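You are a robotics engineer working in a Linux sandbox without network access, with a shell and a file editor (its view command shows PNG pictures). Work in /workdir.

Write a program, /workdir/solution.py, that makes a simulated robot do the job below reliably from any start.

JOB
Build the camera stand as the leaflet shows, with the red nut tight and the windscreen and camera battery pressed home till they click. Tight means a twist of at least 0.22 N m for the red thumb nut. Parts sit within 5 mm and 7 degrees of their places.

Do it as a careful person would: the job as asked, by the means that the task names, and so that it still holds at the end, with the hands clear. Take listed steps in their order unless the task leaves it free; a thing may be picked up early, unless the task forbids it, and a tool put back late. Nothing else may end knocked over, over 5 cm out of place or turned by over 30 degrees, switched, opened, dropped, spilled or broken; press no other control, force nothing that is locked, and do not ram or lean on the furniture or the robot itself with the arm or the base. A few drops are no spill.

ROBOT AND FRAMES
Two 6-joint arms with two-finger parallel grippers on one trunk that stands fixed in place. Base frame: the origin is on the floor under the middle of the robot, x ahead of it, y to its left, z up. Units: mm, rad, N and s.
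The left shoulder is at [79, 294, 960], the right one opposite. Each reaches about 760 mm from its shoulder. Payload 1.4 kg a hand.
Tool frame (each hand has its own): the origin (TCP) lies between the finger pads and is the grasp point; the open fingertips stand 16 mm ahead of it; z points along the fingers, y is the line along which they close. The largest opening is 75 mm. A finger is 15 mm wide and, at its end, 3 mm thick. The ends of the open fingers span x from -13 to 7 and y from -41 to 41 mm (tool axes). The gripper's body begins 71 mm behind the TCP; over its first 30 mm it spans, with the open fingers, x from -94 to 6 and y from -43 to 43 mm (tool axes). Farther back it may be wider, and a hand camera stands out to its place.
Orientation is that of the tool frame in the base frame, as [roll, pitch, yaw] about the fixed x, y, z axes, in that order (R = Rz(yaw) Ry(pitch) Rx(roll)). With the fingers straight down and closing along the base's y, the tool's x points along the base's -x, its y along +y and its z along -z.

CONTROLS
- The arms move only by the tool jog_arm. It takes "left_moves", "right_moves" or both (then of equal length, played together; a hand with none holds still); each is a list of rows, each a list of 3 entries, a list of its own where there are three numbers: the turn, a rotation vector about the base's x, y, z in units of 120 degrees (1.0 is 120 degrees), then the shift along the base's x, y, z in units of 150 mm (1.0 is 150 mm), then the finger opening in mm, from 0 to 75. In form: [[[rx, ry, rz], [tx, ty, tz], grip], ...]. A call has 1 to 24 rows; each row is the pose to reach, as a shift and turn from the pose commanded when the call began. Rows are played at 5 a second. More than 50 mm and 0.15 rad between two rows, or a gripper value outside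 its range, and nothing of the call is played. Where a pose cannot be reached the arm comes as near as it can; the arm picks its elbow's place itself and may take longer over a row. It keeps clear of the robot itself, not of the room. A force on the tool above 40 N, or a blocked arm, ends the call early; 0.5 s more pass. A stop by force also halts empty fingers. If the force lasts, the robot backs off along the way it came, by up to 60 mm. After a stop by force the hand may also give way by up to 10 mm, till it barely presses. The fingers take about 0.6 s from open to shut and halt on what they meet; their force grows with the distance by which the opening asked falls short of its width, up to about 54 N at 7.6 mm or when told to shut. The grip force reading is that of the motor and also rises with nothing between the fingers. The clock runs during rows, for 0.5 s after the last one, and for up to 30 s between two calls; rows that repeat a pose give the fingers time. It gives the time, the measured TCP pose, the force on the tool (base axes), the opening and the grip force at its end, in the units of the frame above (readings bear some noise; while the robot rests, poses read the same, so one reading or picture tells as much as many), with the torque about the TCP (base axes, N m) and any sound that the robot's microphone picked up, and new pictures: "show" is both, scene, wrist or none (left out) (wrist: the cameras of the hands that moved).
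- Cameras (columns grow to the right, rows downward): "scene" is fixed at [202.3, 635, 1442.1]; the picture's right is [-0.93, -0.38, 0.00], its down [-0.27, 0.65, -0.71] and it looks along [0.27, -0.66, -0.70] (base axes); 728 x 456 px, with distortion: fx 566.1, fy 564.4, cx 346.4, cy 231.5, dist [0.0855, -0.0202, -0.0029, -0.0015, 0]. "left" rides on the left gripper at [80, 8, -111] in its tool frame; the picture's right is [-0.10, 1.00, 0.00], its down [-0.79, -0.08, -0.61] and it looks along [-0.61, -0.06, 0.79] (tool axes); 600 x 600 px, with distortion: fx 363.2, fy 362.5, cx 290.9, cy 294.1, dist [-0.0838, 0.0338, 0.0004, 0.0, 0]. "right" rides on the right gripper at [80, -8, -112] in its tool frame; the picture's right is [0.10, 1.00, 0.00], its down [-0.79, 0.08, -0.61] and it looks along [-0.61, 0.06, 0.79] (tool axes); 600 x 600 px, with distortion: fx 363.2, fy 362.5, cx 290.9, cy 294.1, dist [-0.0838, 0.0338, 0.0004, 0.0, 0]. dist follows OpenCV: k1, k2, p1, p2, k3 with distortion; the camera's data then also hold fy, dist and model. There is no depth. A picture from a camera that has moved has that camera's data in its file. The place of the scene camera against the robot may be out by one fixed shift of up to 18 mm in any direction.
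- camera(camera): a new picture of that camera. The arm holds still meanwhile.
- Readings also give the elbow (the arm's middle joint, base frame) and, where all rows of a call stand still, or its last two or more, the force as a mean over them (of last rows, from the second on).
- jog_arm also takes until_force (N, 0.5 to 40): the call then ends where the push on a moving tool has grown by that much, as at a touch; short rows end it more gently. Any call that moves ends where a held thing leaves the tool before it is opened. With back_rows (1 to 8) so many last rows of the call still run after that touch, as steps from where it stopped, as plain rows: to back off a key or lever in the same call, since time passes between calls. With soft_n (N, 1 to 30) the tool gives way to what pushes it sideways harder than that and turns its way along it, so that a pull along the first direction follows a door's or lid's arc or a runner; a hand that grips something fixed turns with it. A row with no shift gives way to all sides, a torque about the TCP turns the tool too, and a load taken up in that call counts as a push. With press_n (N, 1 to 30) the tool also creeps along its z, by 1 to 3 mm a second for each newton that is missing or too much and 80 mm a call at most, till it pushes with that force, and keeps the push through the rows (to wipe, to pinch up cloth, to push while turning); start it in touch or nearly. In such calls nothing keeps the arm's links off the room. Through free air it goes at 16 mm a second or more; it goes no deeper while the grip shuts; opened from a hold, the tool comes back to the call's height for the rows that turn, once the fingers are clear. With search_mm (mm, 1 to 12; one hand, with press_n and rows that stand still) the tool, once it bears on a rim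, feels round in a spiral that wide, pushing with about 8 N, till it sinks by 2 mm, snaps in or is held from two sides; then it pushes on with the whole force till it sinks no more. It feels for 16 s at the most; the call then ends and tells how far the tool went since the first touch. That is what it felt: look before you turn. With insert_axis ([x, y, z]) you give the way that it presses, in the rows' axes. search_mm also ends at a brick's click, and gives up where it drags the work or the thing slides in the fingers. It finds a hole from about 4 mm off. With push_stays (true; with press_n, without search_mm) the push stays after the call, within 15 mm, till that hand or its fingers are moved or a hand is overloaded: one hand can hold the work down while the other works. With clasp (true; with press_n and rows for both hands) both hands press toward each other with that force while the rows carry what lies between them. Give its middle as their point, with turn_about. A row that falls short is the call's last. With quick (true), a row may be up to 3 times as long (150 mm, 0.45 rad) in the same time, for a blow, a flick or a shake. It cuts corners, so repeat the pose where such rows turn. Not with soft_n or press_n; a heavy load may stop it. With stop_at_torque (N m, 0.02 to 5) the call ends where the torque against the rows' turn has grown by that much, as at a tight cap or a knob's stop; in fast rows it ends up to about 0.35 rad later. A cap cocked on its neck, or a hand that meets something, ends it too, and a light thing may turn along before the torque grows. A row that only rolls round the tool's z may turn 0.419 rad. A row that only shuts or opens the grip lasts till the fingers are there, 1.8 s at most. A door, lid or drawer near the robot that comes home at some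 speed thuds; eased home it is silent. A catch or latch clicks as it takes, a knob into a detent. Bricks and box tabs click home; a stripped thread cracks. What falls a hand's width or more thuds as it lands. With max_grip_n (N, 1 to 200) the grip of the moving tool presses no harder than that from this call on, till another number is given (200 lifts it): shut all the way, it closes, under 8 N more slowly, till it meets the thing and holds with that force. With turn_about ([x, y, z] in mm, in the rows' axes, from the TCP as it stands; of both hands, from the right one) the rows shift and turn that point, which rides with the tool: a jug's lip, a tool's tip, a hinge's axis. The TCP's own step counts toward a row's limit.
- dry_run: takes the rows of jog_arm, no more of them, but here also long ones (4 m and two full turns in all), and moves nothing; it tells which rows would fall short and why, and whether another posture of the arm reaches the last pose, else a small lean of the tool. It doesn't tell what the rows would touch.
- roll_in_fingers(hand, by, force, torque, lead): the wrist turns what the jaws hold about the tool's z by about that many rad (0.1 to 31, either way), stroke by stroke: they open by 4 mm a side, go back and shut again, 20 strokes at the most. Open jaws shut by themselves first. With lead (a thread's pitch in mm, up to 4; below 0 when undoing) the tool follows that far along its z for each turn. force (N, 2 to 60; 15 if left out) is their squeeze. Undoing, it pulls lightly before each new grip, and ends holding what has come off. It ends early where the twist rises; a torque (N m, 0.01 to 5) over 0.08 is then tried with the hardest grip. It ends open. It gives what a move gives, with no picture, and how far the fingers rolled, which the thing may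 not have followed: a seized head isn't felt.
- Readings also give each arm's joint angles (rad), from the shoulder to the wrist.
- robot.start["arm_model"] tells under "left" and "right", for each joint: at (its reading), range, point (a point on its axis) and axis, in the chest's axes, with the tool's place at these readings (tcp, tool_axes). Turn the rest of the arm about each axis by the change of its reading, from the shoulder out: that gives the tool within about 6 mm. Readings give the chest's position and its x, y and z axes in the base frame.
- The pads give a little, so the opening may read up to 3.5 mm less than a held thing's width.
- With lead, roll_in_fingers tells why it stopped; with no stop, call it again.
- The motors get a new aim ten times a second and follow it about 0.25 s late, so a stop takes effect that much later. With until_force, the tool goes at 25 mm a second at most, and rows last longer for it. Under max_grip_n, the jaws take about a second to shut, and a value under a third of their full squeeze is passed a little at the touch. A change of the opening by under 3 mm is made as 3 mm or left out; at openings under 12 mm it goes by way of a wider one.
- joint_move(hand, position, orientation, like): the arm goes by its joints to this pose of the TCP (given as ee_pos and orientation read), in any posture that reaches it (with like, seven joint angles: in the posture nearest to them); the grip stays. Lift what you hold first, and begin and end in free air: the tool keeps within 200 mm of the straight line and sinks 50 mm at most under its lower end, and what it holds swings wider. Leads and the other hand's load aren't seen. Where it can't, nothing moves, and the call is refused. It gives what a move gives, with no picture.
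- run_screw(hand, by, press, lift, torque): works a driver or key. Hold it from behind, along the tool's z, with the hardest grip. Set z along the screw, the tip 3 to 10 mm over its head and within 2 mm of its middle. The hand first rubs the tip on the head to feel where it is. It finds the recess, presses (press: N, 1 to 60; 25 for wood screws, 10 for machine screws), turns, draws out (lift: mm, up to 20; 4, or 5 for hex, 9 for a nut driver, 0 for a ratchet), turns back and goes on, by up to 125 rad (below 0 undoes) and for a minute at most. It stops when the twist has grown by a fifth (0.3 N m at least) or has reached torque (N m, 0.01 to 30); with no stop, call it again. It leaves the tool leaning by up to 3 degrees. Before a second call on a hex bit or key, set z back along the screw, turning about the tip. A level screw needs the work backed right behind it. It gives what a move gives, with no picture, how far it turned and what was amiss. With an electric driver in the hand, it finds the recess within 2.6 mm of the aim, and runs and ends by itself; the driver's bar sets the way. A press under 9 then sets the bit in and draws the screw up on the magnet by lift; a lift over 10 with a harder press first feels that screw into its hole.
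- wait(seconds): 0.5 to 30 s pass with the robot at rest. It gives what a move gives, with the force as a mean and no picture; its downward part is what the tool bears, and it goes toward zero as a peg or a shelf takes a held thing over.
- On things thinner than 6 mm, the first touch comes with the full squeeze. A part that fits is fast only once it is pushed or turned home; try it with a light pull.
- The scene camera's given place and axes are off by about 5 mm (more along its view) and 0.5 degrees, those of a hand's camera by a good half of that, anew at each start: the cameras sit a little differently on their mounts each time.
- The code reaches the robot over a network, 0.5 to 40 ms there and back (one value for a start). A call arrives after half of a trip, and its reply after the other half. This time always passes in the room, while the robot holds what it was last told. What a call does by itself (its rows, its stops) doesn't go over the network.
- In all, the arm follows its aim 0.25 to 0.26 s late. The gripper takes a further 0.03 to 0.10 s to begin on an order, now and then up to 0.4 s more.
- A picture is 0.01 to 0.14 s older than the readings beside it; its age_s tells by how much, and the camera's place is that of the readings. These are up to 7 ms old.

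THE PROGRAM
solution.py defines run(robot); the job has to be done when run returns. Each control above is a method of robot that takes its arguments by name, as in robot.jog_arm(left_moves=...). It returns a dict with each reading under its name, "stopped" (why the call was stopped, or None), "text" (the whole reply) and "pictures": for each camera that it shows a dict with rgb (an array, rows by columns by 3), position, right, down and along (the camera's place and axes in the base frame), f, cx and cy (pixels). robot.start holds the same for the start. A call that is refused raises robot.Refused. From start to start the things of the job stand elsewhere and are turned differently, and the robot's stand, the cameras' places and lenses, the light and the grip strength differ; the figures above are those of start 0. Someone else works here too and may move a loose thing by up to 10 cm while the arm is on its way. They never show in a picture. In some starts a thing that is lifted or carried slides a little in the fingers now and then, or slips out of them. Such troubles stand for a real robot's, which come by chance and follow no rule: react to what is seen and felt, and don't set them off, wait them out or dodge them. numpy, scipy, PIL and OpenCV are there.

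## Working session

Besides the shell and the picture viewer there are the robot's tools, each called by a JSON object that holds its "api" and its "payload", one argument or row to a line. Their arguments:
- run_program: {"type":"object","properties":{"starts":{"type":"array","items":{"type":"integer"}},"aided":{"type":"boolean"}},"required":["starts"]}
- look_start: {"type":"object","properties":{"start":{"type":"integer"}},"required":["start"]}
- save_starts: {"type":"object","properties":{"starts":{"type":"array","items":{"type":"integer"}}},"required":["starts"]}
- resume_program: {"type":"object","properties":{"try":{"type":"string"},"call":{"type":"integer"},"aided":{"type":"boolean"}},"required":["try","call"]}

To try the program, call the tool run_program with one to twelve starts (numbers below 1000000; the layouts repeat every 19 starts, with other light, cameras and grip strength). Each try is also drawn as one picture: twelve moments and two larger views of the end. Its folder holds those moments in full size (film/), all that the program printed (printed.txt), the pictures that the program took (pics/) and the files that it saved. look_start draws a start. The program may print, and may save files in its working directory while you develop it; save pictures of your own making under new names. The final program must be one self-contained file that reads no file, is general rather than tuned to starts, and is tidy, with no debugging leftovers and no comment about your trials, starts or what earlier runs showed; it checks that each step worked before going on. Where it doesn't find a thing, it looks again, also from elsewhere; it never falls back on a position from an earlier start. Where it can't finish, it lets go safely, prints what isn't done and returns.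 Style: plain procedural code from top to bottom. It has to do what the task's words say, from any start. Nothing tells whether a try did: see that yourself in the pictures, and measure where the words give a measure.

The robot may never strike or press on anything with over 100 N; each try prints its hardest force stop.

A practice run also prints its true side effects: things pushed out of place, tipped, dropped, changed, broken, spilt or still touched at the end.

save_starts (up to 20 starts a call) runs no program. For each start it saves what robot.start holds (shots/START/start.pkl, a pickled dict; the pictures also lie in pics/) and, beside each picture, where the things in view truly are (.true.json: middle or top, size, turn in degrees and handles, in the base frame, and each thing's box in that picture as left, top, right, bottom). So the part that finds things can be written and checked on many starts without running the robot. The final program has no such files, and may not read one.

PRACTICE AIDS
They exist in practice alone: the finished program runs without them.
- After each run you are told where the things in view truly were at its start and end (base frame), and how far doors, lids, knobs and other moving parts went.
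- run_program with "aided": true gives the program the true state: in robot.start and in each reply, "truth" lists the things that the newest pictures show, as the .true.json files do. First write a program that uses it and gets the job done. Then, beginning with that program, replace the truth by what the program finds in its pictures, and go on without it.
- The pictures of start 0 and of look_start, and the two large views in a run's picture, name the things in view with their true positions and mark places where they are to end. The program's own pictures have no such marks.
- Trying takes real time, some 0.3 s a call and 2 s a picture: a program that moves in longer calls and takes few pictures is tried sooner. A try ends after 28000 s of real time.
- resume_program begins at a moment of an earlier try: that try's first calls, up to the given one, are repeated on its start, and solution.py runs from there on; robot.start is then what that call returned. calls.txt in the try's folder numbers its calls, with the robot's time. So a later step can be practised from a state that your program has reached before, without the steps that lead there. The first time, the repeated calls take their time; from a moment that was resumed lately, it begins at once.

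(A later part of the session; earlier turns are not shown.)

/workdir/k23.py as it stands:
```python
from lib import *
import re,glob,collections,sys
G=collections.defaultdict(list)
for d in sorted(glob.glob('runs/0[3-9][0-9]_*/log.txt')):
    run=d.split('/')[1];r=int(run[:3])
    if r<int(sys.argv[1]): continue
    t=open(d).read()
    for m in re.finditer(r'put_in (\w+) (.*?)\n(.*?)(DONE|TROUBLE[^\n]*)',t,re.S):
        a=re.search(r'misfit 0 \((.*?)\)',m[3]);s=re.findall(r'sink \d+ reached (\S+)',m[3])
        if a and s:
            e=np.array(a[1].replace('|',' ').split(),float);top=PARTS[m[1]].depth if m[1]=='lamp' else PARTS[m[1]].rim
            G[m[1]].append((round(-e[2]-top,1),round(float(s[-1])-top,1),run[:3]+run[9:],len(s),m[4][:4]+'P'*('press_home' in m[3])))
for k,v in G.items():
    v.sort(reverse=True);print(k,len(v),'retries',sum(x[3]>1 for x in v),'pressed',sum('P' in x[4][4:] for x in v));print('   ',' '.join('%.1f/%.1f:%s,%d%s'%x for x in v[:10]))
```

{"api": "run_program", "payload": {
  "starts": [274,293,312,275,294,313,292,311,287,291,280,284]
}}

```text
start 274: the program ran to its end; ended at 1081 s after 437 calls; force stops 0; side effects: none; picture: runs/066_start274/film.png
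truly, at the start (base frame, mm): silver post middle [603.0, 325.0, 839.0], turned -90.0 degrees; blue camera arm middle [598.0, 416.0, 755.0], turned 115.0 degrees; black camera middle [459.0, -27.0, 774.0], turned -115.0 degrees; small lamp middle [694.0, 71.0, 773.0], turned -180.0 degrees; white diffuser middle [528.0, -105.0, 770.0], turned -90.0 degrees; silver microphone middle [618.0, -120.0, 789.0], turned -90.0 degrees; red thumb nut middle [370.0, -3.0, 756.0], turned 158.0 degrees; yellow camera battery middle [379.0, -154.0, 751.0], turned 95.0 degrees; orange windscreen middle [350.0, 61.0, 759.0], turned -171.0 degrees; stand plate middle [498.0, 150.0, 767.0], turned -90.0 degrees; grey kit board middle [508.0, 150.0, 755.0], turned -90.0 degrees
truly, at the end (base frame, mm): silver post middle [559.0, 150.0, 847.0], turned -90.0 degrees; blue camera arm middle [513.0, 150.0, 923.0], turned -90.0 degrees; black camera middle [477.0, 149.0, 933.0], turned -90.0 degrees; small lamp middle [560.0, 226.0, 805.0], turned -90.0 degrees; white diffuser middle [553.0, 226.0, 845.0], turned -89.0 degrees; silver microphone middle [560.0, 74.0, 797.0], turned -89.0 degrees; red thumb nut middle [557.0, 150.0, 939.0], turned 123.0 degrees; yellow camera battery middle [477.0, 149.0, 960.0], turned 89.0 degrees; orange windscreen middle [560.0, 74.0, 836.0], turned -177.0 degrees; stand plate middle [498.0, 150.0, 767.0], turned -90.0 degrees; grey kit board middle [508.0, 150.0, 755.0], turned -90.0 degrees
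The camera stand is built.

start 293: the program ran to its end; ended at 1066 s after 416 calls; force stops 0; side effects: none; picture: runs/066_start293/film.png
truly, at the start (base frame, mm): silver post middle [603.0, 325.0, 839.0], turned -90.0 degrees; blue camera arm middle [598.0, 417.0, 755.0], turned 115.0 degrees; black camera middle [459.0, -27.0, 774.0], turned -115.0 degrees; small lamp middle [694.0, 71.0, 773.0], turned -180.0 degrees; white diffuser middle [528.0, -105.0, 770.0], turned -90.0 degrees; silver microphone middle [618.0, -120.0, 789.0], turned -90.0 degrees; red thumb nut middle [370.0, -3.0, 756.0], turned 158.0 degrees; yellow camera battery middle [379.0, -154.0, 751.0], turned 95.0 degrees; orange windscreen middle [350.0, 61.0, 759.0], turned -171.0 degrees; stand plate middle [498.0, 150.0, 767.0], turned -90.0 degrees; grey kit board middle [508.0, 150.0, 755.0], turned -90.0 degrees
truly, at the end (base frame, mm): silver post middle [558.0, 150.0, 847.0], turned -90.0 degrees; blue camera arm middle [512.0, 151.0, 923.0], turned -91.0 degrees; black camera middle [477.0, 151.0, 933.0], turned -91.0 degrees; small lamp middle [559.0, 226.0, 805.0], turned -90.0 degrees; white diffuser middle [553.0, 226.0, 845.0], turned -90.0 degrees; silver microphone middle [560.0, 74.0, 797.0], turned -89.0 degrees; red thumb nut middle [557.0, 151.0, 939.0], turned 121.0 degrees; yellow camera battery middle [476.0, 151.0, 959.0], turned 89.0 degrees; orange windscreen middle [560.0, 74.0, 836.0], turned 124.0 degrees; stand plate middle [498.0, 150.0, 767.0], turned -90.0 degrees; grey kit board middle [508.0, 150.0, 755.0], turned -90.0 degrees
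The camera stand is built.

start 312: the program ran to its end; ended at 1257 s after 500 calls; force stops 0; side effects: none; picture: runs/066_start312/film.png
truly, at the start (base frame, mm): silver post middle [603.0, 325.0, 839.0], turned -90.0 degrees; blue camera arm middle [598.0, 417.0, 755.0], turned 115.0 degrees; black camera middle [459.0, -27.0, 774.0], turned -115.0 degrees; small lamp middle [694.0, 71.0, 773.0], turned -180.0 degrees; white diffuser middle [528.0, -105.0, 770.0], turned -90.0 degrees; silver microphone middle [618.0, -120.0, 789.0], turned -90.0 degrees; red thumb nut middle [370.0, -3.0, 756.0], turned 158.0 degrees; yellow camera battery middle [379.0, -154.0, 751.0], turned 95.0 degrees; orange windscreen middle [350.0, 61.0, 759.0], turned -171.0 degrees; stand plate middle [498.0, 150.0, 767.0], turned -90.0 degrees; grey kit board middle [508.0, 150.0, 755.0], turned -90.0 degrees
truly, at the end (base frame, mm): silver post middle [559.0, 150.0, 847.0], turned -90.0 degrees; blue camera arm middle [513.0, 149.0, 923.0], turned -90.0 degrees; black camera middle [477.0, 149.0, 933.0], turned -90.0 degrees; small lamp middle [560.0, 226.0, 805.0], turned -90.0 degrees; white diffuser middle [553.0, 226.0, 845.0], turned -90.0 degrees; silver microphone middle [560.0, 74.0, 797.0], turned -90.0 degrees; red thumb nut middle [557.0, 149.0, 939.0], turned 118.0 degrees; yellow camera battery middle [477.0, 149.0, 959.0], turned 90.0 degrees; orange windscreen middle [560.0, 74.0, 836.0], turned -176.0 degrees; stand plate middle [498.0, 150.0, 767.0], turned -90.0 degrees; grey kit board middle [508.0, 150.0, 755.0], turned -90.0 degrees
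[388] the camera does not show in the left hand
[398] the camera does not show in the left hand
The camera stand is built.

start 275: the program ran to its end; ended at 1153 s after 459 calls; force stops 0; side effects: none; picture: runs/066_start275/film.png
truly, at the start (base frame, mm): silver post middle [553.0, 325.0, 839.0], turned -90.0 degrees; blue camera arm middle [458.0, 424.0, 755.0], turned -87.0 degrees; black camera middle [308.0, -7.0, 774.0], turned -172.0 degrees; small lamp middle [591.0, 236.0, 757.0], turned 168.0 degrees; white diffuser middle [478.0, -105.0, 770.0], turned -90.0 degrees; silver microphone middle [568.0, -120.0, 789.0], turned -90.0 degrees; red thumb nut middle [278.0, 290.0, 751.0], turned -15.0 degrees; yellow camera battery middle [616.0, -120.0, 751.0], turned -18.0 degrees; orange windscreen middle [410.0, 292.0, 759.0], turned 68.0 degrees; stand plate middle [448.0, 150.0, 767.0], turned -90.0 degrees; grey kit board middle [458.0, 150.0, 755.0], turned -90.0 degrees
truly, at the end (base frame, mm): silver post middle [508.0, 150.0, 847.0], turned -90.0 degrees; blue camera arm middle [462.0, 151.0, 923.0], turned -91.0 degrees; black camera middle [427.0, 151.0, 933.0], turned -91.0 degrees; small lamp middle [509.0, 226.0, 805.0], turned -90.0 degrees; white diffuser middle [502.0, 227.0, 845.0], turned -90.0 degrees; silver microphone middle [510.0, 74.0, 797.0], turned -59.0 degrees; yellow camera battery middle [426.0, 151.0, 960.0], turned 91.0 degrees; orange windscreen middle [510.0, 74.0, 836.0], turned 135.0 degrees; stand plate middle [448.0, 150.0, 767.0], turned -90.0 degrees; grey kit board middle [458.0, 150.0, 755.0], turned -90.0 degrees
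[391] the battery is not where it was
The camera stand is built.

start 294: the program ran to its end; ended at 1115 s after 438 calls; force stops 0; side effects: none; picture: runs/066_start294/film.png
truly, at the start (base frame, mm): silver post middle [553.0, 325.0, 839.0], turned -90.0 degrees; blue camera arm middle [458.0, 424.0, 755.0], turned -87.0 degrees; black camera middle [308.0, -7.0, 774.0], turned -172.0 degrees; small lamp middle [591.0, 236.0, 757.0], turned 168.0 degrees; white diffuser middle [478.0, -105.0, 770.0], turned -90.0 degrees; silver microphone middle [568.0, -120.0, 789.0], turned -90.0 degrees; red thumb nut middle [278.0, 290.0, 751.0], turned -15.0 degrees; yellow camera battery middle [616.0, -120.0, 751.0], turned -18.0 degrees; orange windscreen middle [410.0, 292.0, 759.0], turned 68.0 degrees; stand plate middle [448.0, 150.0, 767.0], turned -90.0 degrees; grey kit board middle [458.0, 150.0, 755.0], turned -90.0 degrees
truly, at the end (base frame, mm): silver post middle [508.0, 150.0, 847.0], turned -90.0 degrees; blue camera arm middle [462.0, 150.0, 923.0], turned -90.0 degrees; black camera middle [427.0, 149.0, 933.0], turned -90.0 degrees; small lamp middle [509.0, 226.0, 805.0], turned -91.0 degrees; white diffuser middle [502.0, 226.0, 845.0], turned -90.0 degrees; silver microphone middle [510.0, 74.0, 797.0], turned -57.0 degrees; red thumb nut middle [507.0, 150.0, 939.0], turned -26.0 degrees; yellow camera battery middle [426.0, 149.0, 960.0], turned 90.0 degrees; orange windscreen middle [510.0, 74.0, 836.0], turned 135.0 degrees; stand plate middle [448.0, 150.0, 767.0], turned -90.0 degrees; grey kit board middle [458.0, 150.0, 755.0], turned -90.0 degrees
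[26] the left hand did not get hold of the lamp
The camera stand is built.

start 313: the program ran to its end; ended at 1187 s after 440 calls; force stops 0; side effects: none; picture: runs/066_start313/film.png
truly, at the start (base frame, mm): silver post middle [553.0, 325.0, 839.0], turned -90.0 degrees; blue camera arm middle [458.0, 424.0, 755.0], turned -87.0 degrees; black camera middle [308.0, -7.0, 774.0], turned -172.0 degrees; small lamp middle [591.0, 236.0, 757.0], turned 168.0 degrees; white diffuser middle [478.0, -105.0, 770.0], turned -90.0 degrees; silver microphone middle [568.0, -120.0, 789.0], turned -90.0 degrees; red thumb nut middle [278.0, 290.0, 751.0], turned -15.0 degrees; yellow camera battery middle [616.0, -120.0, 751.0], turned -18.0 degrees; orange windscreen middle [410.0, 292.0, 759.0], turned 68.0 degrees
truly, at the end (base frame, mm): silver post middle [509.0, 149.0, 847.0], turned -90.0 degrees; blue camera arm middle [463.0, 149.0, 923.0], turned -90.0 degrees; black camera middle [428.0, 148.0, 933.0], turned -90.0 degrees; small lamp middle [510.0, 226.0, 805.0], turned -90.0 degrees; white diffuser middle [503.0, 226.0, 845.0], turned -90.0 degrees; silver microphone middle [510.0, 74.0, 797.0], turned -85.0 degrees; red thumb nut middle [507.0, 149.0, 939.0], turned -28.0 degrees; yellow camera battery middle [428.0, 148.0, 959.0], turned -89.0 degrees; orange windscreen middle [510.0, 74.0, 836.0], turned 165.0 degrees; stand plate middle [448.0, 150.0, 767.0], turned -90.0 degrees; grey kit board middle [458.0, 150.0, 755.0], turned -90.0 degrees
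[36] the left hand did not get hold of the lamp
The camera stand is built.

start 292: the program ran to its end; ended at 913 s after 381 calls; force stops 0; side effects: none; picture: runs/066_start292/film.png
truly, at the start (base frame, mm): silver post middle [553.0, 275.0, 839.0], turned -90.0 degrees; blue camera arm middle [421.0, 281.0, 755.0], turned -123.0 degrees; black camera middle [318.0, 63.0, 774.0], turned -115.0 degrees; small lamp middle [581.0, -29.0, 757.0], turned 49.0 degrees; white diffuser middle [478.0, -155.0, 770.0], turned -90.0 degrees; silver microphone middle [568.0, -170.0, 789.0], turned -90.0 degrees; red thumb nut middle [289.0, 131.0, 756.0], turned -81.0 degrees; yellow camera battery middle [420.0, -141.0, 751.0], turned 24.0 degrees; orange windscreen middle [323.0, -2.0, 759.0], turned 106.0 degrees; stand plate middle [448.0, 100.0, 767.0], turned -90.0 degrees; grey kit board middle [458.0, 100.0, 755.0], turned -90.0 degrees
truly, at the end (base frame, mm): silver post middle [509.0, 100.0, 847.0], turned -90.0 degrees; blue camera arm middle [463.0, 100.0, 923.0], turned -90.0 degrees; black camera middle [427.0, 101.0, 933.0], turned -90.0 degrees; silver microphone middle [510.0, 24.0, 797.0], turned -84.0 degrees; red thumb nut middle [507.0, 100.0, 939.0], turned -74.0 degrees; yellow camera battery middle [427.0, 101.0, 959.0], turned 89.0 degrees; orange windscreen middle [510.0, 24.0, 836.0], turned 131.0 degrees; stand plate middle [448.0, 100.0, 767.0], turned -90.0 degrees
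The camera stand is built.

start 311: the program ran to its end; ended at 926 s after 384 calls; force stops 0; side effects: none; picture: runs/066_start311/film.png
truly, at the start (base frame, mm): silver post middle [553.0, 275.0, 839.0], turned -90.0 degrees; blue camera arm middle [421.0, 281.0, 755.0], turned -123.0 degrees; black camera middle [318.0, 63.0, 774.0], turned -115.0 degrees; small lamp middle [581.0, -29.0, 757.0], turned 49.0 degrees; white diffuser middle [478.0, -155.0, 770.0], turned -90.0 degrees; silver microphone middle [568.0, -170.0, 789.0], turned -90.0 degrees; red thumb nut middle [289.0, 131.0, 756.0], turned -81.0 degrees; yellow camera battery middle [420.0, -141.0, 751.0], turned 24.0 degrees; orange windscreen middle [323.0, -2.0, 759.0], turned 106.0 degrees; stand plate middle [448.0, 100.0, 767.0], turned -90.0 degrees; grey kit board middle [458.0, 100.0, 755.0], turned -90.0 degrees; stand leaflet middle [745.0, 88.0, 873.0], turned -90.0 degrees
truly, at the end (base frame, mm): silver post middle [509.0, 100.0, 847.0], turned -90.0 degrees; blue camera arm middle [463.0, 100.0, 923.0], turned -90.0 degrees; black camera middle [427.0, 100.0, 933.0], turned -90.0 degrees; silver microphone middle [510.0, 24.0, 797.0], turned -86.0 degrees; red thumb nut middle [507.0, 100.0, 939.0], turned -76.0 degrees; yellow camera battery middle [426.0, 100.0, 960.0], turned 90.0 degrees; orange windscreen middle [510.0, 24.0, 836.0], turned 133.0 degrees; stand plate middle [448.0, 100.0, 767.0], turned -90.0 degrees
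The camera stand is built.

start 287: the program ran to its end; ended at 913 s after 385 calls; force stops 0; side effects: none; picture: runs/066_start287/film.png
truly, at the start (base frame, mm): silver post middle [603.0, 275.0, 839.0], turned -90.0 degrees; blue camera arm middle [577.0, 376.0, 755.0], turned -173.0 degrees; black camera middle [363.0, -56.0, 774.0], turned -101.0 degrees; small lamp middle [635.0, -12.0, 757.0], turned -26.0 degrees; white diffuser middle [528.0, -155.0, 770.0], turned -90.0 degrees; silver microphone middle [618.0, -170.0, 789.0], turned -90.0 degrees; red thumb nut middle [357.0, 239.0, 756.0], turned -43.0 degrees; yellow camera battery middle [498.0, -289.0, 746.0], turned 54.0 degrees; orange windscreen middle [364.0, 110.0, 759.0], turned 1.0 degrees; stand plate middle [498.0, 100.0, 767.0], turned -90.0 degrees; grey kit board middle [508.0, 100.0, 755.0], turned -90.0 degrees
truly, at the end (base frame, mm): silver post middle [559.0, 100.0, 847.0], turned -90.0 degrees; blue camera arm middle [513.0, 100.0, 923.0], turned -90.0 degrees; black camera middle [477.0, 101.0, 933.0], turned -90.0 degrees; small lamp middle [559.0, 176.0, 805.0], turned -90.0 degrees; white diffuser middle [553.0, 176.0, 845.0], turned -90.0 degrees; silver microphone middle [560.0, 24.0, 797.0], turned -60.0 degrees; red thumb nut middle [557.0, 100.0, 939.0], turned -28.0 degrees; yellow camera battery middle [477.0, 101.0, 959.0], turned 90.0 degrees; orange windscreen middle [560.0, 24.0, 836.0], turned 74.0 degrees
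The camera stand is built.

start 291: the program ran to its end; ended at 917 s after 382 calls; force stops 0; side effects: none; picture: runs/066_start291/film.png
truly, at the start (base frame, mm): silver post middle [553.0, 275.0, 839.0], turned -90.0 degrees; blue camera arm middle [409.0, 429.0, 754.0], turned -172.0 degrees; black camera middle [291.0, 38.0, 774.0], turned -162.0 degrees; small lamp middle [594.0, 152.0, 757.0], turned -13.0 degrees; white diffuser middle [478.0, -155.0, 770.0], turned -90.0 degrees; silver microphone middle [568.0, -170.0, 789.0], turned -90.0 degrees; red thumb nut middle [300.0, 191.0, 756.0], turned -31.0 degrees; yellow camera battery middle [369.0, -220.0, 749.0], turned 46.0 degrees; orange windscreen middle [299.0, 104.0, 759.0], turned 86.0 degrees; stand plate middle [448.0, 100.0, 767.0], turned -90.0 degrees; grey kit board middle [458.0, 100.0, 755.0], turned -90.0 degrees
truly, at the end (base frame, mm): silver post middle [509.0, 100.0, 847.0], turned -90.0 degrees; blue camera arm middle [463.0, 100.0, 923.0], turned -90.0 degrees; black camera middle [428.0, 101.0, 933.0], turned -91.0 degrees; small lamp middle [509.0, 176.0, 805.0], turned -90.0 degrees; white diffuser middle [503.0, 176.0, 845.0], turned -90.0 degrees; silver microphone middle [510.0, 24.0, 797.0], turned -89.0 degrees; red thumb nut middle [507.0, 101.0, 939.0], turned -27.0 degrees; yellow camera battery middle [428.0, 101.0, 959.0], turned 88.0 degrees; orange windscreen middle [510.0, 24.0, 836.0], turned 45.0 degrees
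The camera stand is built.

start 280: the program ran to its end; ended at 962 s after 401 calls; force stops 0; side effects: none; picture: runs/066_start280/film.png
truly, at the start (base frame, mm): silver post middle [603.0, 275.0, 839.0], turned -90.0 degrees; blue camera arm middle [523.0, 285.0, 755.0], turned -179.0 degrees; black camera middle [364.0, 96.0, 774.0], turned -60.0 degrees; small lamp middle [564.0, -78.0, 757.0], turned -155.0 degrees; white diffuser middle [528.0, -155.0, 770.0], turned -90.0 degrees; silver microphone middle [618.0, -170.0, 789.0], turned -90.0 degrees; red thumb nut middle [345.0, 242.0, 756.0], turned 16.0 degrees; yellow camera battery middle [419.0, -192.0, 751.0], turned 81.0 degrees; orange windscreen middle [368.0, 170.0, 759.0], turned 129.0 degrees; stand plate middle [498.0, 100.0, 767.0], turned -90.0 degrees; grey kit board middle [508.0, 100.0, 755.0], turned -90.0 degrees
truly, at the end (base frame, mm): silver post middle [559.0, 100.0, 847.0], turned -90.0 degrees; blue camera arm middle [513.0, 100.0, 923.0], turned -90.0 degrees; black camera middle [477.0, 100.0, 933.0], turned -90.0 degrees; small lamp middle [559.0, 176.0, 805.0], turned -90.0 degrees; white diffuser middle [553.0, 176.0, 845.0], turned -90.0 degrees; silver microphone middle [560.0, 24.0, 797.0], turned -86.0 degrees; red thumb nut middle [557.0, 100.0, 939.0], turned 28.0 degrees; yellow camera battery middle [477.0, 100.0, 959.0], turned 89.0 degrees; orange windscreen middle [560.0, 24.0, 836.0], turned 45.0 degrees
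The camera stand is built.

start 284: the program ran to its end; ended at 1095 s after 437 calls; force stops 0; side effects: none; picture: runs/066_start284/film.png
truly, at the start (base frame, mm): silver post middle [603.0, 175.0, 839.0], turned -90.0 degrees; blue camera arm middle [504.0, 239.0, 755.0], turned 155.0 degrees; black camera middle [372.0, -71.0, 774.0], turned -18.0 degrees; small lamp middle [638.0, 65.0, 757.0], turned -23.0 degrees; white diffuser middle [528.0, -255.0, 770.0], turned -90.0 degrees; silver microphone middle [618.0, -270.0, 789.0], turned -90.0 degrees; red thumb nut middle [542.0, 138.0, 756.0], turned -102.0 degrees; yellow camera battery middle [478.0, -209.0, 751.0], turned 34.0 degrees; orange windscreen middle [361.0, -173.0, 759.0], turned 150.0 degrees
truly, at the end (base frame, mm): silver post middle [559.0, 0.0, 847.0], turned -90.0 degrees; blue camera arm middle [513.0, 0.0, 923.0], turned -90.0 degrees; black camera middle [477.0, 1.0, 933.0], turned -90.0 degrees; small lamp middle [560.0, 76.0, 805.0], turned -90.0 degrees; white diffuser middle [553.0, 76.0, 845.0], turned -90.0 degrees; silver microphone middle [560.0, -76.0, 797.0], turned -74.0 degrees; red thumb nut middle [557.0, 0.0, 939.0], turned -100.0 degrees; yellow camera battery middle [477.0, 1.0, 959.0], turned -91.0 degrees; orange windscreen middle [560.0, -76.0, 836.0], turned 45.0 degrees
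The camera stand is built.
```

```bash
cd /workdir && python k21.py 66 lamp post microphone && python k23.py 66 | head -12; for s in 274 293 312 275 294 313 292 311 287 291 280 284; do echo -n "$s: "; grep -E "shake|sink" runs/066_start$s/log.txt | awk '/shake/{printf "S "} /sink/{printf "%s | ",$6}'; echo; done; grep -B3 -A28 "put_in camera" runs/066_start312/log.txt | cut -c1-240 | head -70
```

```text
== lamp 12 touch near rim 8 shaken 3
066274 tilt91 az14 2(2.3 2.9 -1.0) 2(-0.4 -0.3 -3.9)
066275 tilt90 az30 2(2.1 1.0 -2.3) 4(1.2 -0.4 -2.9)
066287 tilt90 az-0 2(3.1 0.7 -1.9) 2(0.5 -0.6 -6.5)
066291 tilt74 az-0 2(2.6 -0.9 -4.0) 4(2.0 -0.3 -3.5)
066293 tilt90 az46 2(1.5 0.0 -1.5) 2(-1.0 0.4 -4.3)
066294 tilt90 az30 2(2.9 -0.2 -3.3) 4(1.7 -0.3 -3.3)
066312 tilt91 az14 2(2.5 2.6 -1.6) 4(0.4 0.7 -2.8) 4(0.7 -0.6 -5.3) S
066313 tilt90 az30 2(2.6 1.5 -2.6) 4(1.7 1.1 -2.5) 4(1.1 0.1 -4.5) S
== diffuser 12 touch near rim 0 shaken 0
== microphone 12 touch near rim 0 shaken 3
== windscreen 12 touch near rim 0 shaken 0
== post 12 touch near rim 8 shaken 8
066274 tilt73 az0 2(5.4 -0.5 -3.5) 4(3.6 0.1 -4.1) S
066284 tilt59 az-0 2(5.2 0.8 -3.6) 4(3.8 0.7 -4.8) 4(2.7 -0.1 -8.5)
066291 tilt73 az0 2(5.9 -0.2 -2.7) 4(4.3 -0.0 -3.3) S 4(0.5 -0.2 -9.0)
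066293 tilt71 az0 2(7.0 0.6 -3.5) 4(5.3 0.4 -3.6) S
066294 tilt72 az0 2(7.2 1.3 -3.1) 4(5.1 0.7 -3.4) S 4(4.0 -0.2 -4.0) S 4(3.7 -0.6 -5.6) 6(3.6 -0.7 -6.0)
066311 tilt61 az-0 2(7.3 1.0 -3.6) 4(7.1 1.4 -3.2) S 4(2.4 0.1 -8.0)
066312 tilt72 az0 2(6.9 1.1 -3.6) 4(5.9 -0.2 -4.0) S
066313 tilt74 az0 2(7.5 0.8 -2.7) 4(4.9 -0.4 -2.4) S 4(3.9 -1.3 -3.0) S 4(1.1 -1.1 -8.6)
== arm 12 touch near rim 0 shaken 0
== nut 12 touch near rim 0 shaken 0
== camera 12 touch near rim 0 shaken 0
== battery 12 touch near rim 1 shaken 1
lamp 12 retries 0 pressed 0
    -18.4/-22.3:066280,1DONE -21.7/-23.5:066284,1DONE -24.9/-25.9:066293,1DONE -25.5/-26.3:066287,1DONE -25.8/-25.5:066291,1DONE -25.8/-26.1:066292,1DONE -25.8/-27.3:066294,1DONE -25.8/-28.3:066275,1DONE -25.9/-25.5:066311,1DONE -25.9/-26.8:066274,1DONE
diffuser 12 retries 0 pressed 0
    -22.3/-23.7:066293,1DONE -23.7/-23.8:066294,1DONE -24.2/-25.3:066274,1DONE -24.3/-23.9:066280,1DONE -25.0/-25.1:066284,1DONE -25.0/-25.2:066275,1DONE -25.8/-25.1:066292,1DONE -25.9/-26.1:066313,1DONE -26.5/-26.8:066291,1DONE -26.9/-27.0:066311,1DONE
microphone 12 retries 0 pressed 0
    -17.1/-20.2:066313,1DONE -18.4/-21.0:066292,1DONE -21.6/-23.8:066284,1DONE -24.5/-26.5:066275,1DONE -26.5/-24.5:066274,1DONE -26.5/-26.5:066293,1DONE -26.5/-26.8:066280,1DONE -26.8/-26.3:066287,1DONE -27.2/-28.6:066294,1DONE -27.5/-27.7:066311,1DONE
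windscreen 12 retries 0 pressed 12
    -19.2/-19.7:066293,1DONEP -19.9/-20.4:066291,1DONEP -19.9/-20.4:066284,1DONEP -19.9/-20.5:066313,1DONEP -20.0/-20.5:066311,1DONEP -20.1/-20.0:066274,1DONEP -20.1/-20.2:066292,1DONEP -20.1/-20.6:066280,1DONEP -20.2/-20.5:066312,1DONEP -20.2/-20.5:066287,1DONEP
post 12 retries 0 pressed 0
    -28.7/-31.2:066311,1DONE -30.7/-33.2:066284,1DONE -30.7/-33.3:066280,1DONE -32.9/-33.7:066287,1DONE -33.9/-35.4:066274,1DONE -34.5/-34.7:066294,1DONE -34.8/-34.4:066291,1DONE -35.5/-34.7:066313,1DONE -35.5/-37.1:066275,1DONE -35.7/-36.0:066292,1DONE
arm 12 retries 0 pressed 0
    -11.1/-11.3:066274,1DONE -11.2/-12.0:066284,1DONE -11.7/-11.5:066275,1DONE -12.0/-12.0:066287,1DONE -12.0/-12.8:066313,1DONE -12.3/-11.9:066294,1DONE -12.4/-12.8:066291,1DONE -12.5/-12.2:066292,1DONE -12.6/-12.7:066293,1DONE -12.6/-12.7:066280,1DONE
274: -0.5 | 11.7 | 1.9 | 3.0 | S 0.9 | 1.4 | 5.6 | 0.5 | -6.0 | 
293: 0.4 | 13.3 | -0.1 | 3.3 | S -0.6 | 0.0 | 6.1 | 0.6 | -7.1 | 
312: S -2.2 | 9.2 | -1.5 | 2.5 | S -0.3 | 0.1 | 5.2 | 0.4 | -9.9 | 
275: -2.0 | 11.8 | S -0.1 | 2.0 | -0.8 | 1.2 | 5.4 | 0.9 | -12.2 | 
294: -1.0 | 13.2 | S -2.2 | 2.1 | S S 1.6 | 0.8 | 5.7 | 0.5 | -5.1 | 
313: S -1.5 | 10.9 | 6.2 | 2.5 | S S 1.6 | -0.1 | 5.5 | 1.1 | -2.0 | 
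292: 0.2 | 11.9 | 5.4 | 2.8 | 0.3 | 0.5 | 5.4 | 0.7 | -5.0 | 
311: 0.8 | 10.0 | -1.3 | 2.5 | S 5.1 | 0.5 | 5.6 | -0.5 | -5.1 | 
287: 0.0 | 10.7 | 0.1 | 2.5 | S 2.6 | 0.7 | 6.0 | -0.5 | -5.8 | 
291: 0.8 | 10.2 | -1.6 | 2.6 | S 1.9 | -0.1 | 6.2 | -0.4 | S -5.1 | 
280: 4.0 | 13.1 | -0.4 | 2.4 | 3.0 | -0.0 | 6.2 | 0.0 | -5.7 | 
284: S 2.8 | 11.9 | S 2.6 | 2.6 | 3.1 | 0.7 | 6.3 | 0.0 | -6.3 | 
[360 959s] take camera left w40.0 slant[0. 0. 0.]0 p[-117.4  147.1   26.7] tilt30 az60 grasp [-6.7  0.  43.8] [ 0.9  0.  -0.5]
[363 969s] o105 l kit0.83 (-0.9 0.5 -0.0|0.1 0.1 0.2) camera 0.60/263 (-0.3 -0.5 -0.9|-1.7 1.1 -0.3)
[368 977s] o106 l kit0.92 (-1.1 1.0 -0.1|0.2 0.2 0.2) camera 0.60/258 (-0.0 -0.0 0.0|0.3 0.0 0.1)
[368 977s] put_in camera p[-29.    1.5 205.3] tilt64 az-0
[374 991s] o108 l kit0.92 (-0.7 -1.4 0.4|-0.2 -0.0 -0.2) r kit0.79 (0.7 -2.0 -1.3|-0.2 0.3 -0.3) arm 0.88/970 (0.2 0.4 -0.2|-0.0 0.0 0.0) camera 0.60/438 (-0.2 0.1 0.1|-0.1 -0.8 -0.2)
[374 991s] misfit 27 (2.6 -1.1 -11.3|-0.7 0.3 1.1) F [-0.5 -0.2  0.2]
[377 1000s] home_in 3 (1.0 -0.5 1.3|-0.0 -0.4 -0.1)
[379 1000s] o110 l kit0.90 (-0.6 -0.6 -0.1|-0.0 0.0 -0.1) r kit0.82 (0.8 -0.7 0.1|0.0 -0.0 -0.1) arm 0.87/781 (0.1 -0.0 -0.0|0.0 0.0 -0.1) camera 0.57/351 (0.2 0.4 -1.0|-0.9 -1.8 -1.3)
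[379 1000s] misfit 27 (-0.9 -1.1 8.5|0.4 3.9 -4.4) F [-3.5  1.9 -1.2]
[381 1007s] home_in 2 (-0.2 0.4 -0.8|0.1 0.4 -0.5)
[383 1007s] o112 l kit0.91 (-0.3 -0.2 0.1|-0.1 -0.0 -0.1) r kit0.83 (0.1 -0.5 0.0|-0.0 0.1 0.0) arm 0.86/924 (-0.0 -0.0 0.0|-0.0 -0.0 -0.0) camera 0.58/433 (0.2 0.0 -0.5|-0.2 -1.0 -0.1)
[383 1007s] misfit 27 (-2.3 0.7 -5.4|0.0 2.5 1.1) F [-0.4 -0.1  0.5]
[386 1016s] home_in 3 (-0.9 0.6 0.5|-0.0 -0.0 0.3)
[388 1016s] o114 l kit0.94 (-0.4 0.3 -0.0|0.1 -0.0 -0.0) r kit0.80 (0.4 -0.5 0.2|0.0 0.0 -0.0) arm 0.84/930 (0.1 -0.0 0.0|-0.1 -0.0 0.0) camera 0.52/439 (-0.1 -0.0 -0.4|0.4 -1.9 0.1)
[388 1016s] TROUBLE mount:2567 mount:2411 bring_home:2330 put_in:2201 line_up:2107 misfit:2526 misfit:2094 Trouble('the camera does not show in the left hand')
[388 1016s] STATE camera1 388
[392 1021s] o115 l kit0.85 (-0.1 0.5 -0.5|0.1 0.1 0.1) camera 0.61/223 (0.0 0.0 0.0|-0.4 0.0 -0.2)
[392 1021s] put_in camera p[-28.    2.  203.5] tilt57 az-1
[398 1034s] o117 l kit0.91 (-0.0 0.6 0.0|0.0 0.0 0.0) r kit0.78 (0.1 -0.5 0.2|0.0 -0.0 -0.0) arm 0.84/971 (0.0 -0.1 0.1|0.1 -0.1 -0.0) camera 0.51/360 (0.2 0.3 -0.5|-0.6 -0.5 -1.2)
[398 1034s] TROUBLE mount:2567 mount:2411 bring_home:2330 put_in:2201 line_up:2107 misfit:2526 misfit:2094 Trouble('the camera does not show in the left hand')
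[398 1034s] STATE camera2 398
[402 1040s] o118 l kit0.72 (-0.1 0.0 -0.2|0.0 0.0 -0.0) camera 0.63/220 (0.1 -0.1 -0.2|0.6 -0.1 0.5)
[402 1040s] put_aside camera
[405 1053s] let_go F [-1.5 -0.9  1.7] slack (1.3 -0.3 0.1|0.1 -0.2 0.0)
[407 1056s] hunt camera
[410 1064s]   look_at v119 left [-110.7  161.1   29.7] kit 0.94
[410 1064s]   adopt camera [-114.6  158.5   29.4] up [-0. -0. -1.] 0.88 0.69 339 [339, 256, 256]
[412 1071s]   look_at v120 left [-114.   157.1   24.9] kit 0.89
[412 1071s]   adopt camera [-114.3  158.7   29.6] up [-0. -0. -1.] 0.88 0.76 687 [730, 550, 424]
[412 1071s] make_sure camera [730, 550, 424] [1.0, -1.0] calls 0 changed False
[412 1071s] take camera left w40.0 slant[0. 0. 0.]0 p[-115.5  160.3   20.6] tilt45 az-60 grasp [ 0.  -1.9 38.1] [0.  0.7 0.7]
[414 1084s] o121 l kit0.90 (-0.0 -0.7 -0.9|-0.0 0.1 -0.0) camera 0.91/253 (0.1 -0.2 -0.1|0.0 -0.1 0.1)
[420 1091s] o122 l kit0.92 (-0.3 -1.0 -0.6|-0.0 0.1 -0.1) camera 0.82/179 (-0.5 -0.1 -0.1|0.3 -2.6 0.0)
[420 1091s] hand_over p[ -75.3 -335.    83.6] tilt53 az-52
[423 1102s] o123 l kit0.83 (-0.7 -0.5 0.5|0.0 -0.1 -0.1) camera 0.82/201 (0.1 0.1 -0.1|-0.4 -0.1 -0.2)
[423 1102s] take camera right w40.0 slant[0. 0. 0.]0 p[ -77.7 -342.2   81.2] tilt59 az85 grasp [-7.4  0.  42. ] [ 1.   0.  -0.3]
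[426 1110s] o124 r kit0.83 (1.0 -0.1 0.1|-0.4 -0.3 0.1) camera 0.98/141 (-0.1 0.0 0.1|0.2 0.2 0.2)
[434 1127s] o125 r kit0.83 (0.5 0.9 -0.7|-0.1 -0.0 -0.0) camera 0.89/332 (-0.0 0.0 0.1|-0.1 0.1 -0.0)
[434 1127s] put_in camera p[-26.9   2.3 201.1] tilt76 az-2
[439 1141s] o127 r kit0.00 (-1.8 0.6 0.0|-0.2 -0.0 0.1) l kit0.89 (-0.1 1.7 -0.2|0.1 0.2 0.3) arm 0.83/968 (0.0 -0.4 -0.2|-0.1 0.0 -0.1) camera 0.89/522 (-0.1 0.0 0.2|0.1 0.1 -0.1)
[439 1141s] misfit 27 (-1.2 -0.4 -13.0|0.8 0.4 0.2) F [-2.9 -5.8 -1.9]
[442 1149s] home_in 3 (0.3 0.8 0.7|-0.2 -0.1 0.2)
[444 1149s] o129 r kit0.00 (-2.1 1.6 -0.5|-0.1 0.0 0.3) l kit0.88 (0.0 0.8 0.3|0.0 0.0 0.1) arm 0.90/721 (0.0 -0.3 -0.1|-0.3 0.0 -0.1) camera 0.91/521 (-0.2 0.0 0.3|0.0 0.0 0.0)
[444 1149s] misfit 27 (0.9 0.5 1.2|-0.2 -0.2 -0.2) F [-2.6 -3.9 -1.9]
[447 1157s] home_in 3 (-0.3 0.2 1.0|-0.1 0.1 0.1)
[449 1157s] o131 r kit0.00 (-1.5 1.2 -0.0|-0.0 0.0 0.2) l kit0.90 (0.1 0.7 0.2|-0.0 0.0 0.1) arm 0.91/721 (0.1 -0.2 -0.1|-0.2 0.0 -0.1) camera 0.88/527 (-0.1 0.0 0.1|0.2 -0.0 -0.0)
[449 1157s] misfit 27 (-0.1 -0.2 0.9|-0.2 0.0 0.1) F [0.5 0.9 0.7]
[452 1164s] sink 3 reached 0.4 (0.7 -0.2 0.4|0.2 -0.2 -0.2) F [-0.8 -0.3  1.6]
[454 1164s] o133 r kit0.00 (-0.6 0.3 -0.3|-0.0 0.0 0.1) l kit0.89 (0.1 0.4 0.2|-0.0 0.0 0.0) arm 0.91/611 (0.0 -0.0 -0.1|0.0 -0.1 0.0) camera 0.75/300 (0.1 0.1 -0.2|-0.4 -0.1 -0.5)
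[454 1164s] misfit 0 (-0.4 -0.2 -0.6|-0.4 0.2 -0.1) F [-0.8 -0.3  1.6]
[454 1164s] let_go F [-0.8 -0.3  1.6] slack (0.9 0.9 -0.3|0.3 -0.3 0.1)
[458 1168s] o135 r kit0.00 (0.1 -0.4 -0.4|-0.1 -0.0 -0.0) l kit0.88 (0.3 0.2 0.1|-0.0 0.0 0.0) arm 0.94/568 (-0.5 0.1 0.2|0.0 0.1 -0.2) camera 0.84/505 (-0.6 -0.4 -0.3|0.1 1.1 -0.2)
[458 1168s] make_sure camera [444, 258, 233, 184] [1.0, -1.0] calls 0 changed False
[458 1168s] DONE camera offset 1.2 mm 1.1 deg
[458 1168s] STATE battery 458
[462 1181s]   look_at v136 right [-117.7 -301.4    7.7] kit 0.77
[462 1181s] make_sure battery [205, 156, 154, 118] [1.0, -1.0] calls 4 changed False
[462 1181s] take battery right w25.0 slant[0. 0. 0.]0 p[-106.8 -303.4   21.9] tilt12 az-164 grasp [14.3  0.  30.3] [-1.   0.  -0.3]
[464 1190s] o137 r kit0.89 (-0.1 0.9 0.2|0.0 -0.0 0.1) battery 0.88/109 (0.1 0.0 -0.4|-0.1 0.3 0.0)
[470 1198s] o138 r kit0.83 (-0.1 0.2 -0.3|0.0 0.0 -0.0) battery 0.96/91 (-0.2 -0.0 0.2|-0.0 0.2 0.1)
[470 1198s] put_in battery p[-39.2   0.6 227.1] tilt79 az-0
[474 1208s] o140 r kit0.00 (-2.0 1.5 0.6|0.0 0.0 0.2) l kit0.88 (-0.0 0.6 -0.1|0.0 0.0 0.0) camera 0.87/482 (0.2 -0.1 -0.0|-0.0 -0.3 0.0) battery 0.95/178 (-0.5 0.0 1.2|-0.3 -0.4 -0.1)
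[474 1208s] misfit 24 (2.8 -0.8 -16.3|0.3 -0.5 -1.4) F [-0.2  0.4  1.1]
[476 1214s] home_in 2 (-0.3 -0.5 -1.4|0.0 -0.1 0.1)
[478 1214s] o142 r kit0.00 (-0.6 0.2 0.2|-0.1 0.0 0.0) l kit0.89 (0.0 0.5 0.0|0.0 0.0 0.0) camera 0.92/437 (0.1 0.1 0.0|-0.0 -0.3 0.2) battery 0.89/177 (-0.2 0.0 0.5|-0.1 -0.3 -0.2)
[478 1214s] misfit 24 (-0.5 -0.1 -1.5|0.4 -0.5 -0.4) F [-0.1  0.1  1. ]
[481 1220s]   lean 2 tip [-18.2   1.5 208.8] F [-1.5 -1.3  5. ]
```

```bash
cd /workdir && ls && ls runs | tail -20 && python last.py 066 275 292 311 && wc -l src/*.py
```

```text
aa.py
aside.py
ba.py
d1.py
data.py
dev.py
drop.py
e1.py
e2.py
e3.py
ed.py
explib.py
fell.py
flip.py
h1.py
h2.py
hold.py
hw.py
jam.py
k1.py
k10.py
k11.py
k12.py
k13.py
k14.py
k15.py
k16.py
k17.py
k18.py
k19.py
k2.py
k20.py
k21.py
k22.py
k23.py
k3.py
k4.py
k5.py
k6.py
k7.py
k8.py
k9.py
kin.py
last.py
lay.py
lg
lib.py
lint.py
m.png
m1.py
mem.py
mf.py
mk.py
models0.py
mont.py
ms.py
ms2.py
ms3.py
ms4.py
om.py
p1.py
p2.py
p3.py
p4.py
p5.py
p6.py
p7.py
pics
pinch.py
pl.py
r1.py
r2.py
r234.py
r274.py
redo.py
runs
s1.py
shots
solution.py
src
st.py
start0
steal.py
sv.py
t.py
t1.py
t2.py
t3.py
t4.py
t5.py
t6.py
t7.py
t8.py
tmp
vis.py
vw.py
wv.py
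x1.py
x2.py
x3.py
062_start271
062_start272
062_start273
062_start274
063_start274
064_start274
065_start274
066_start274
066_start275
066_start280
066_start284
066_start287
066_start291
066_start292
066_start293
066_start294
066_start311
066_start312
066_start313
900_x
   235 src/a_geometry.py
   208 src/b_models.py
    58 src/c_arm.py
   152 src/d_vision.py
   105 src/e_hands.py
   228 src/f_motion.py
   166 src/g_looking.py
   356 src/h_finding.py
   293 src/i_grasps.py
   257 src/j_handling.py
   274 src/k_fitting.py
   117 src/z_run.py
  2449 total
```

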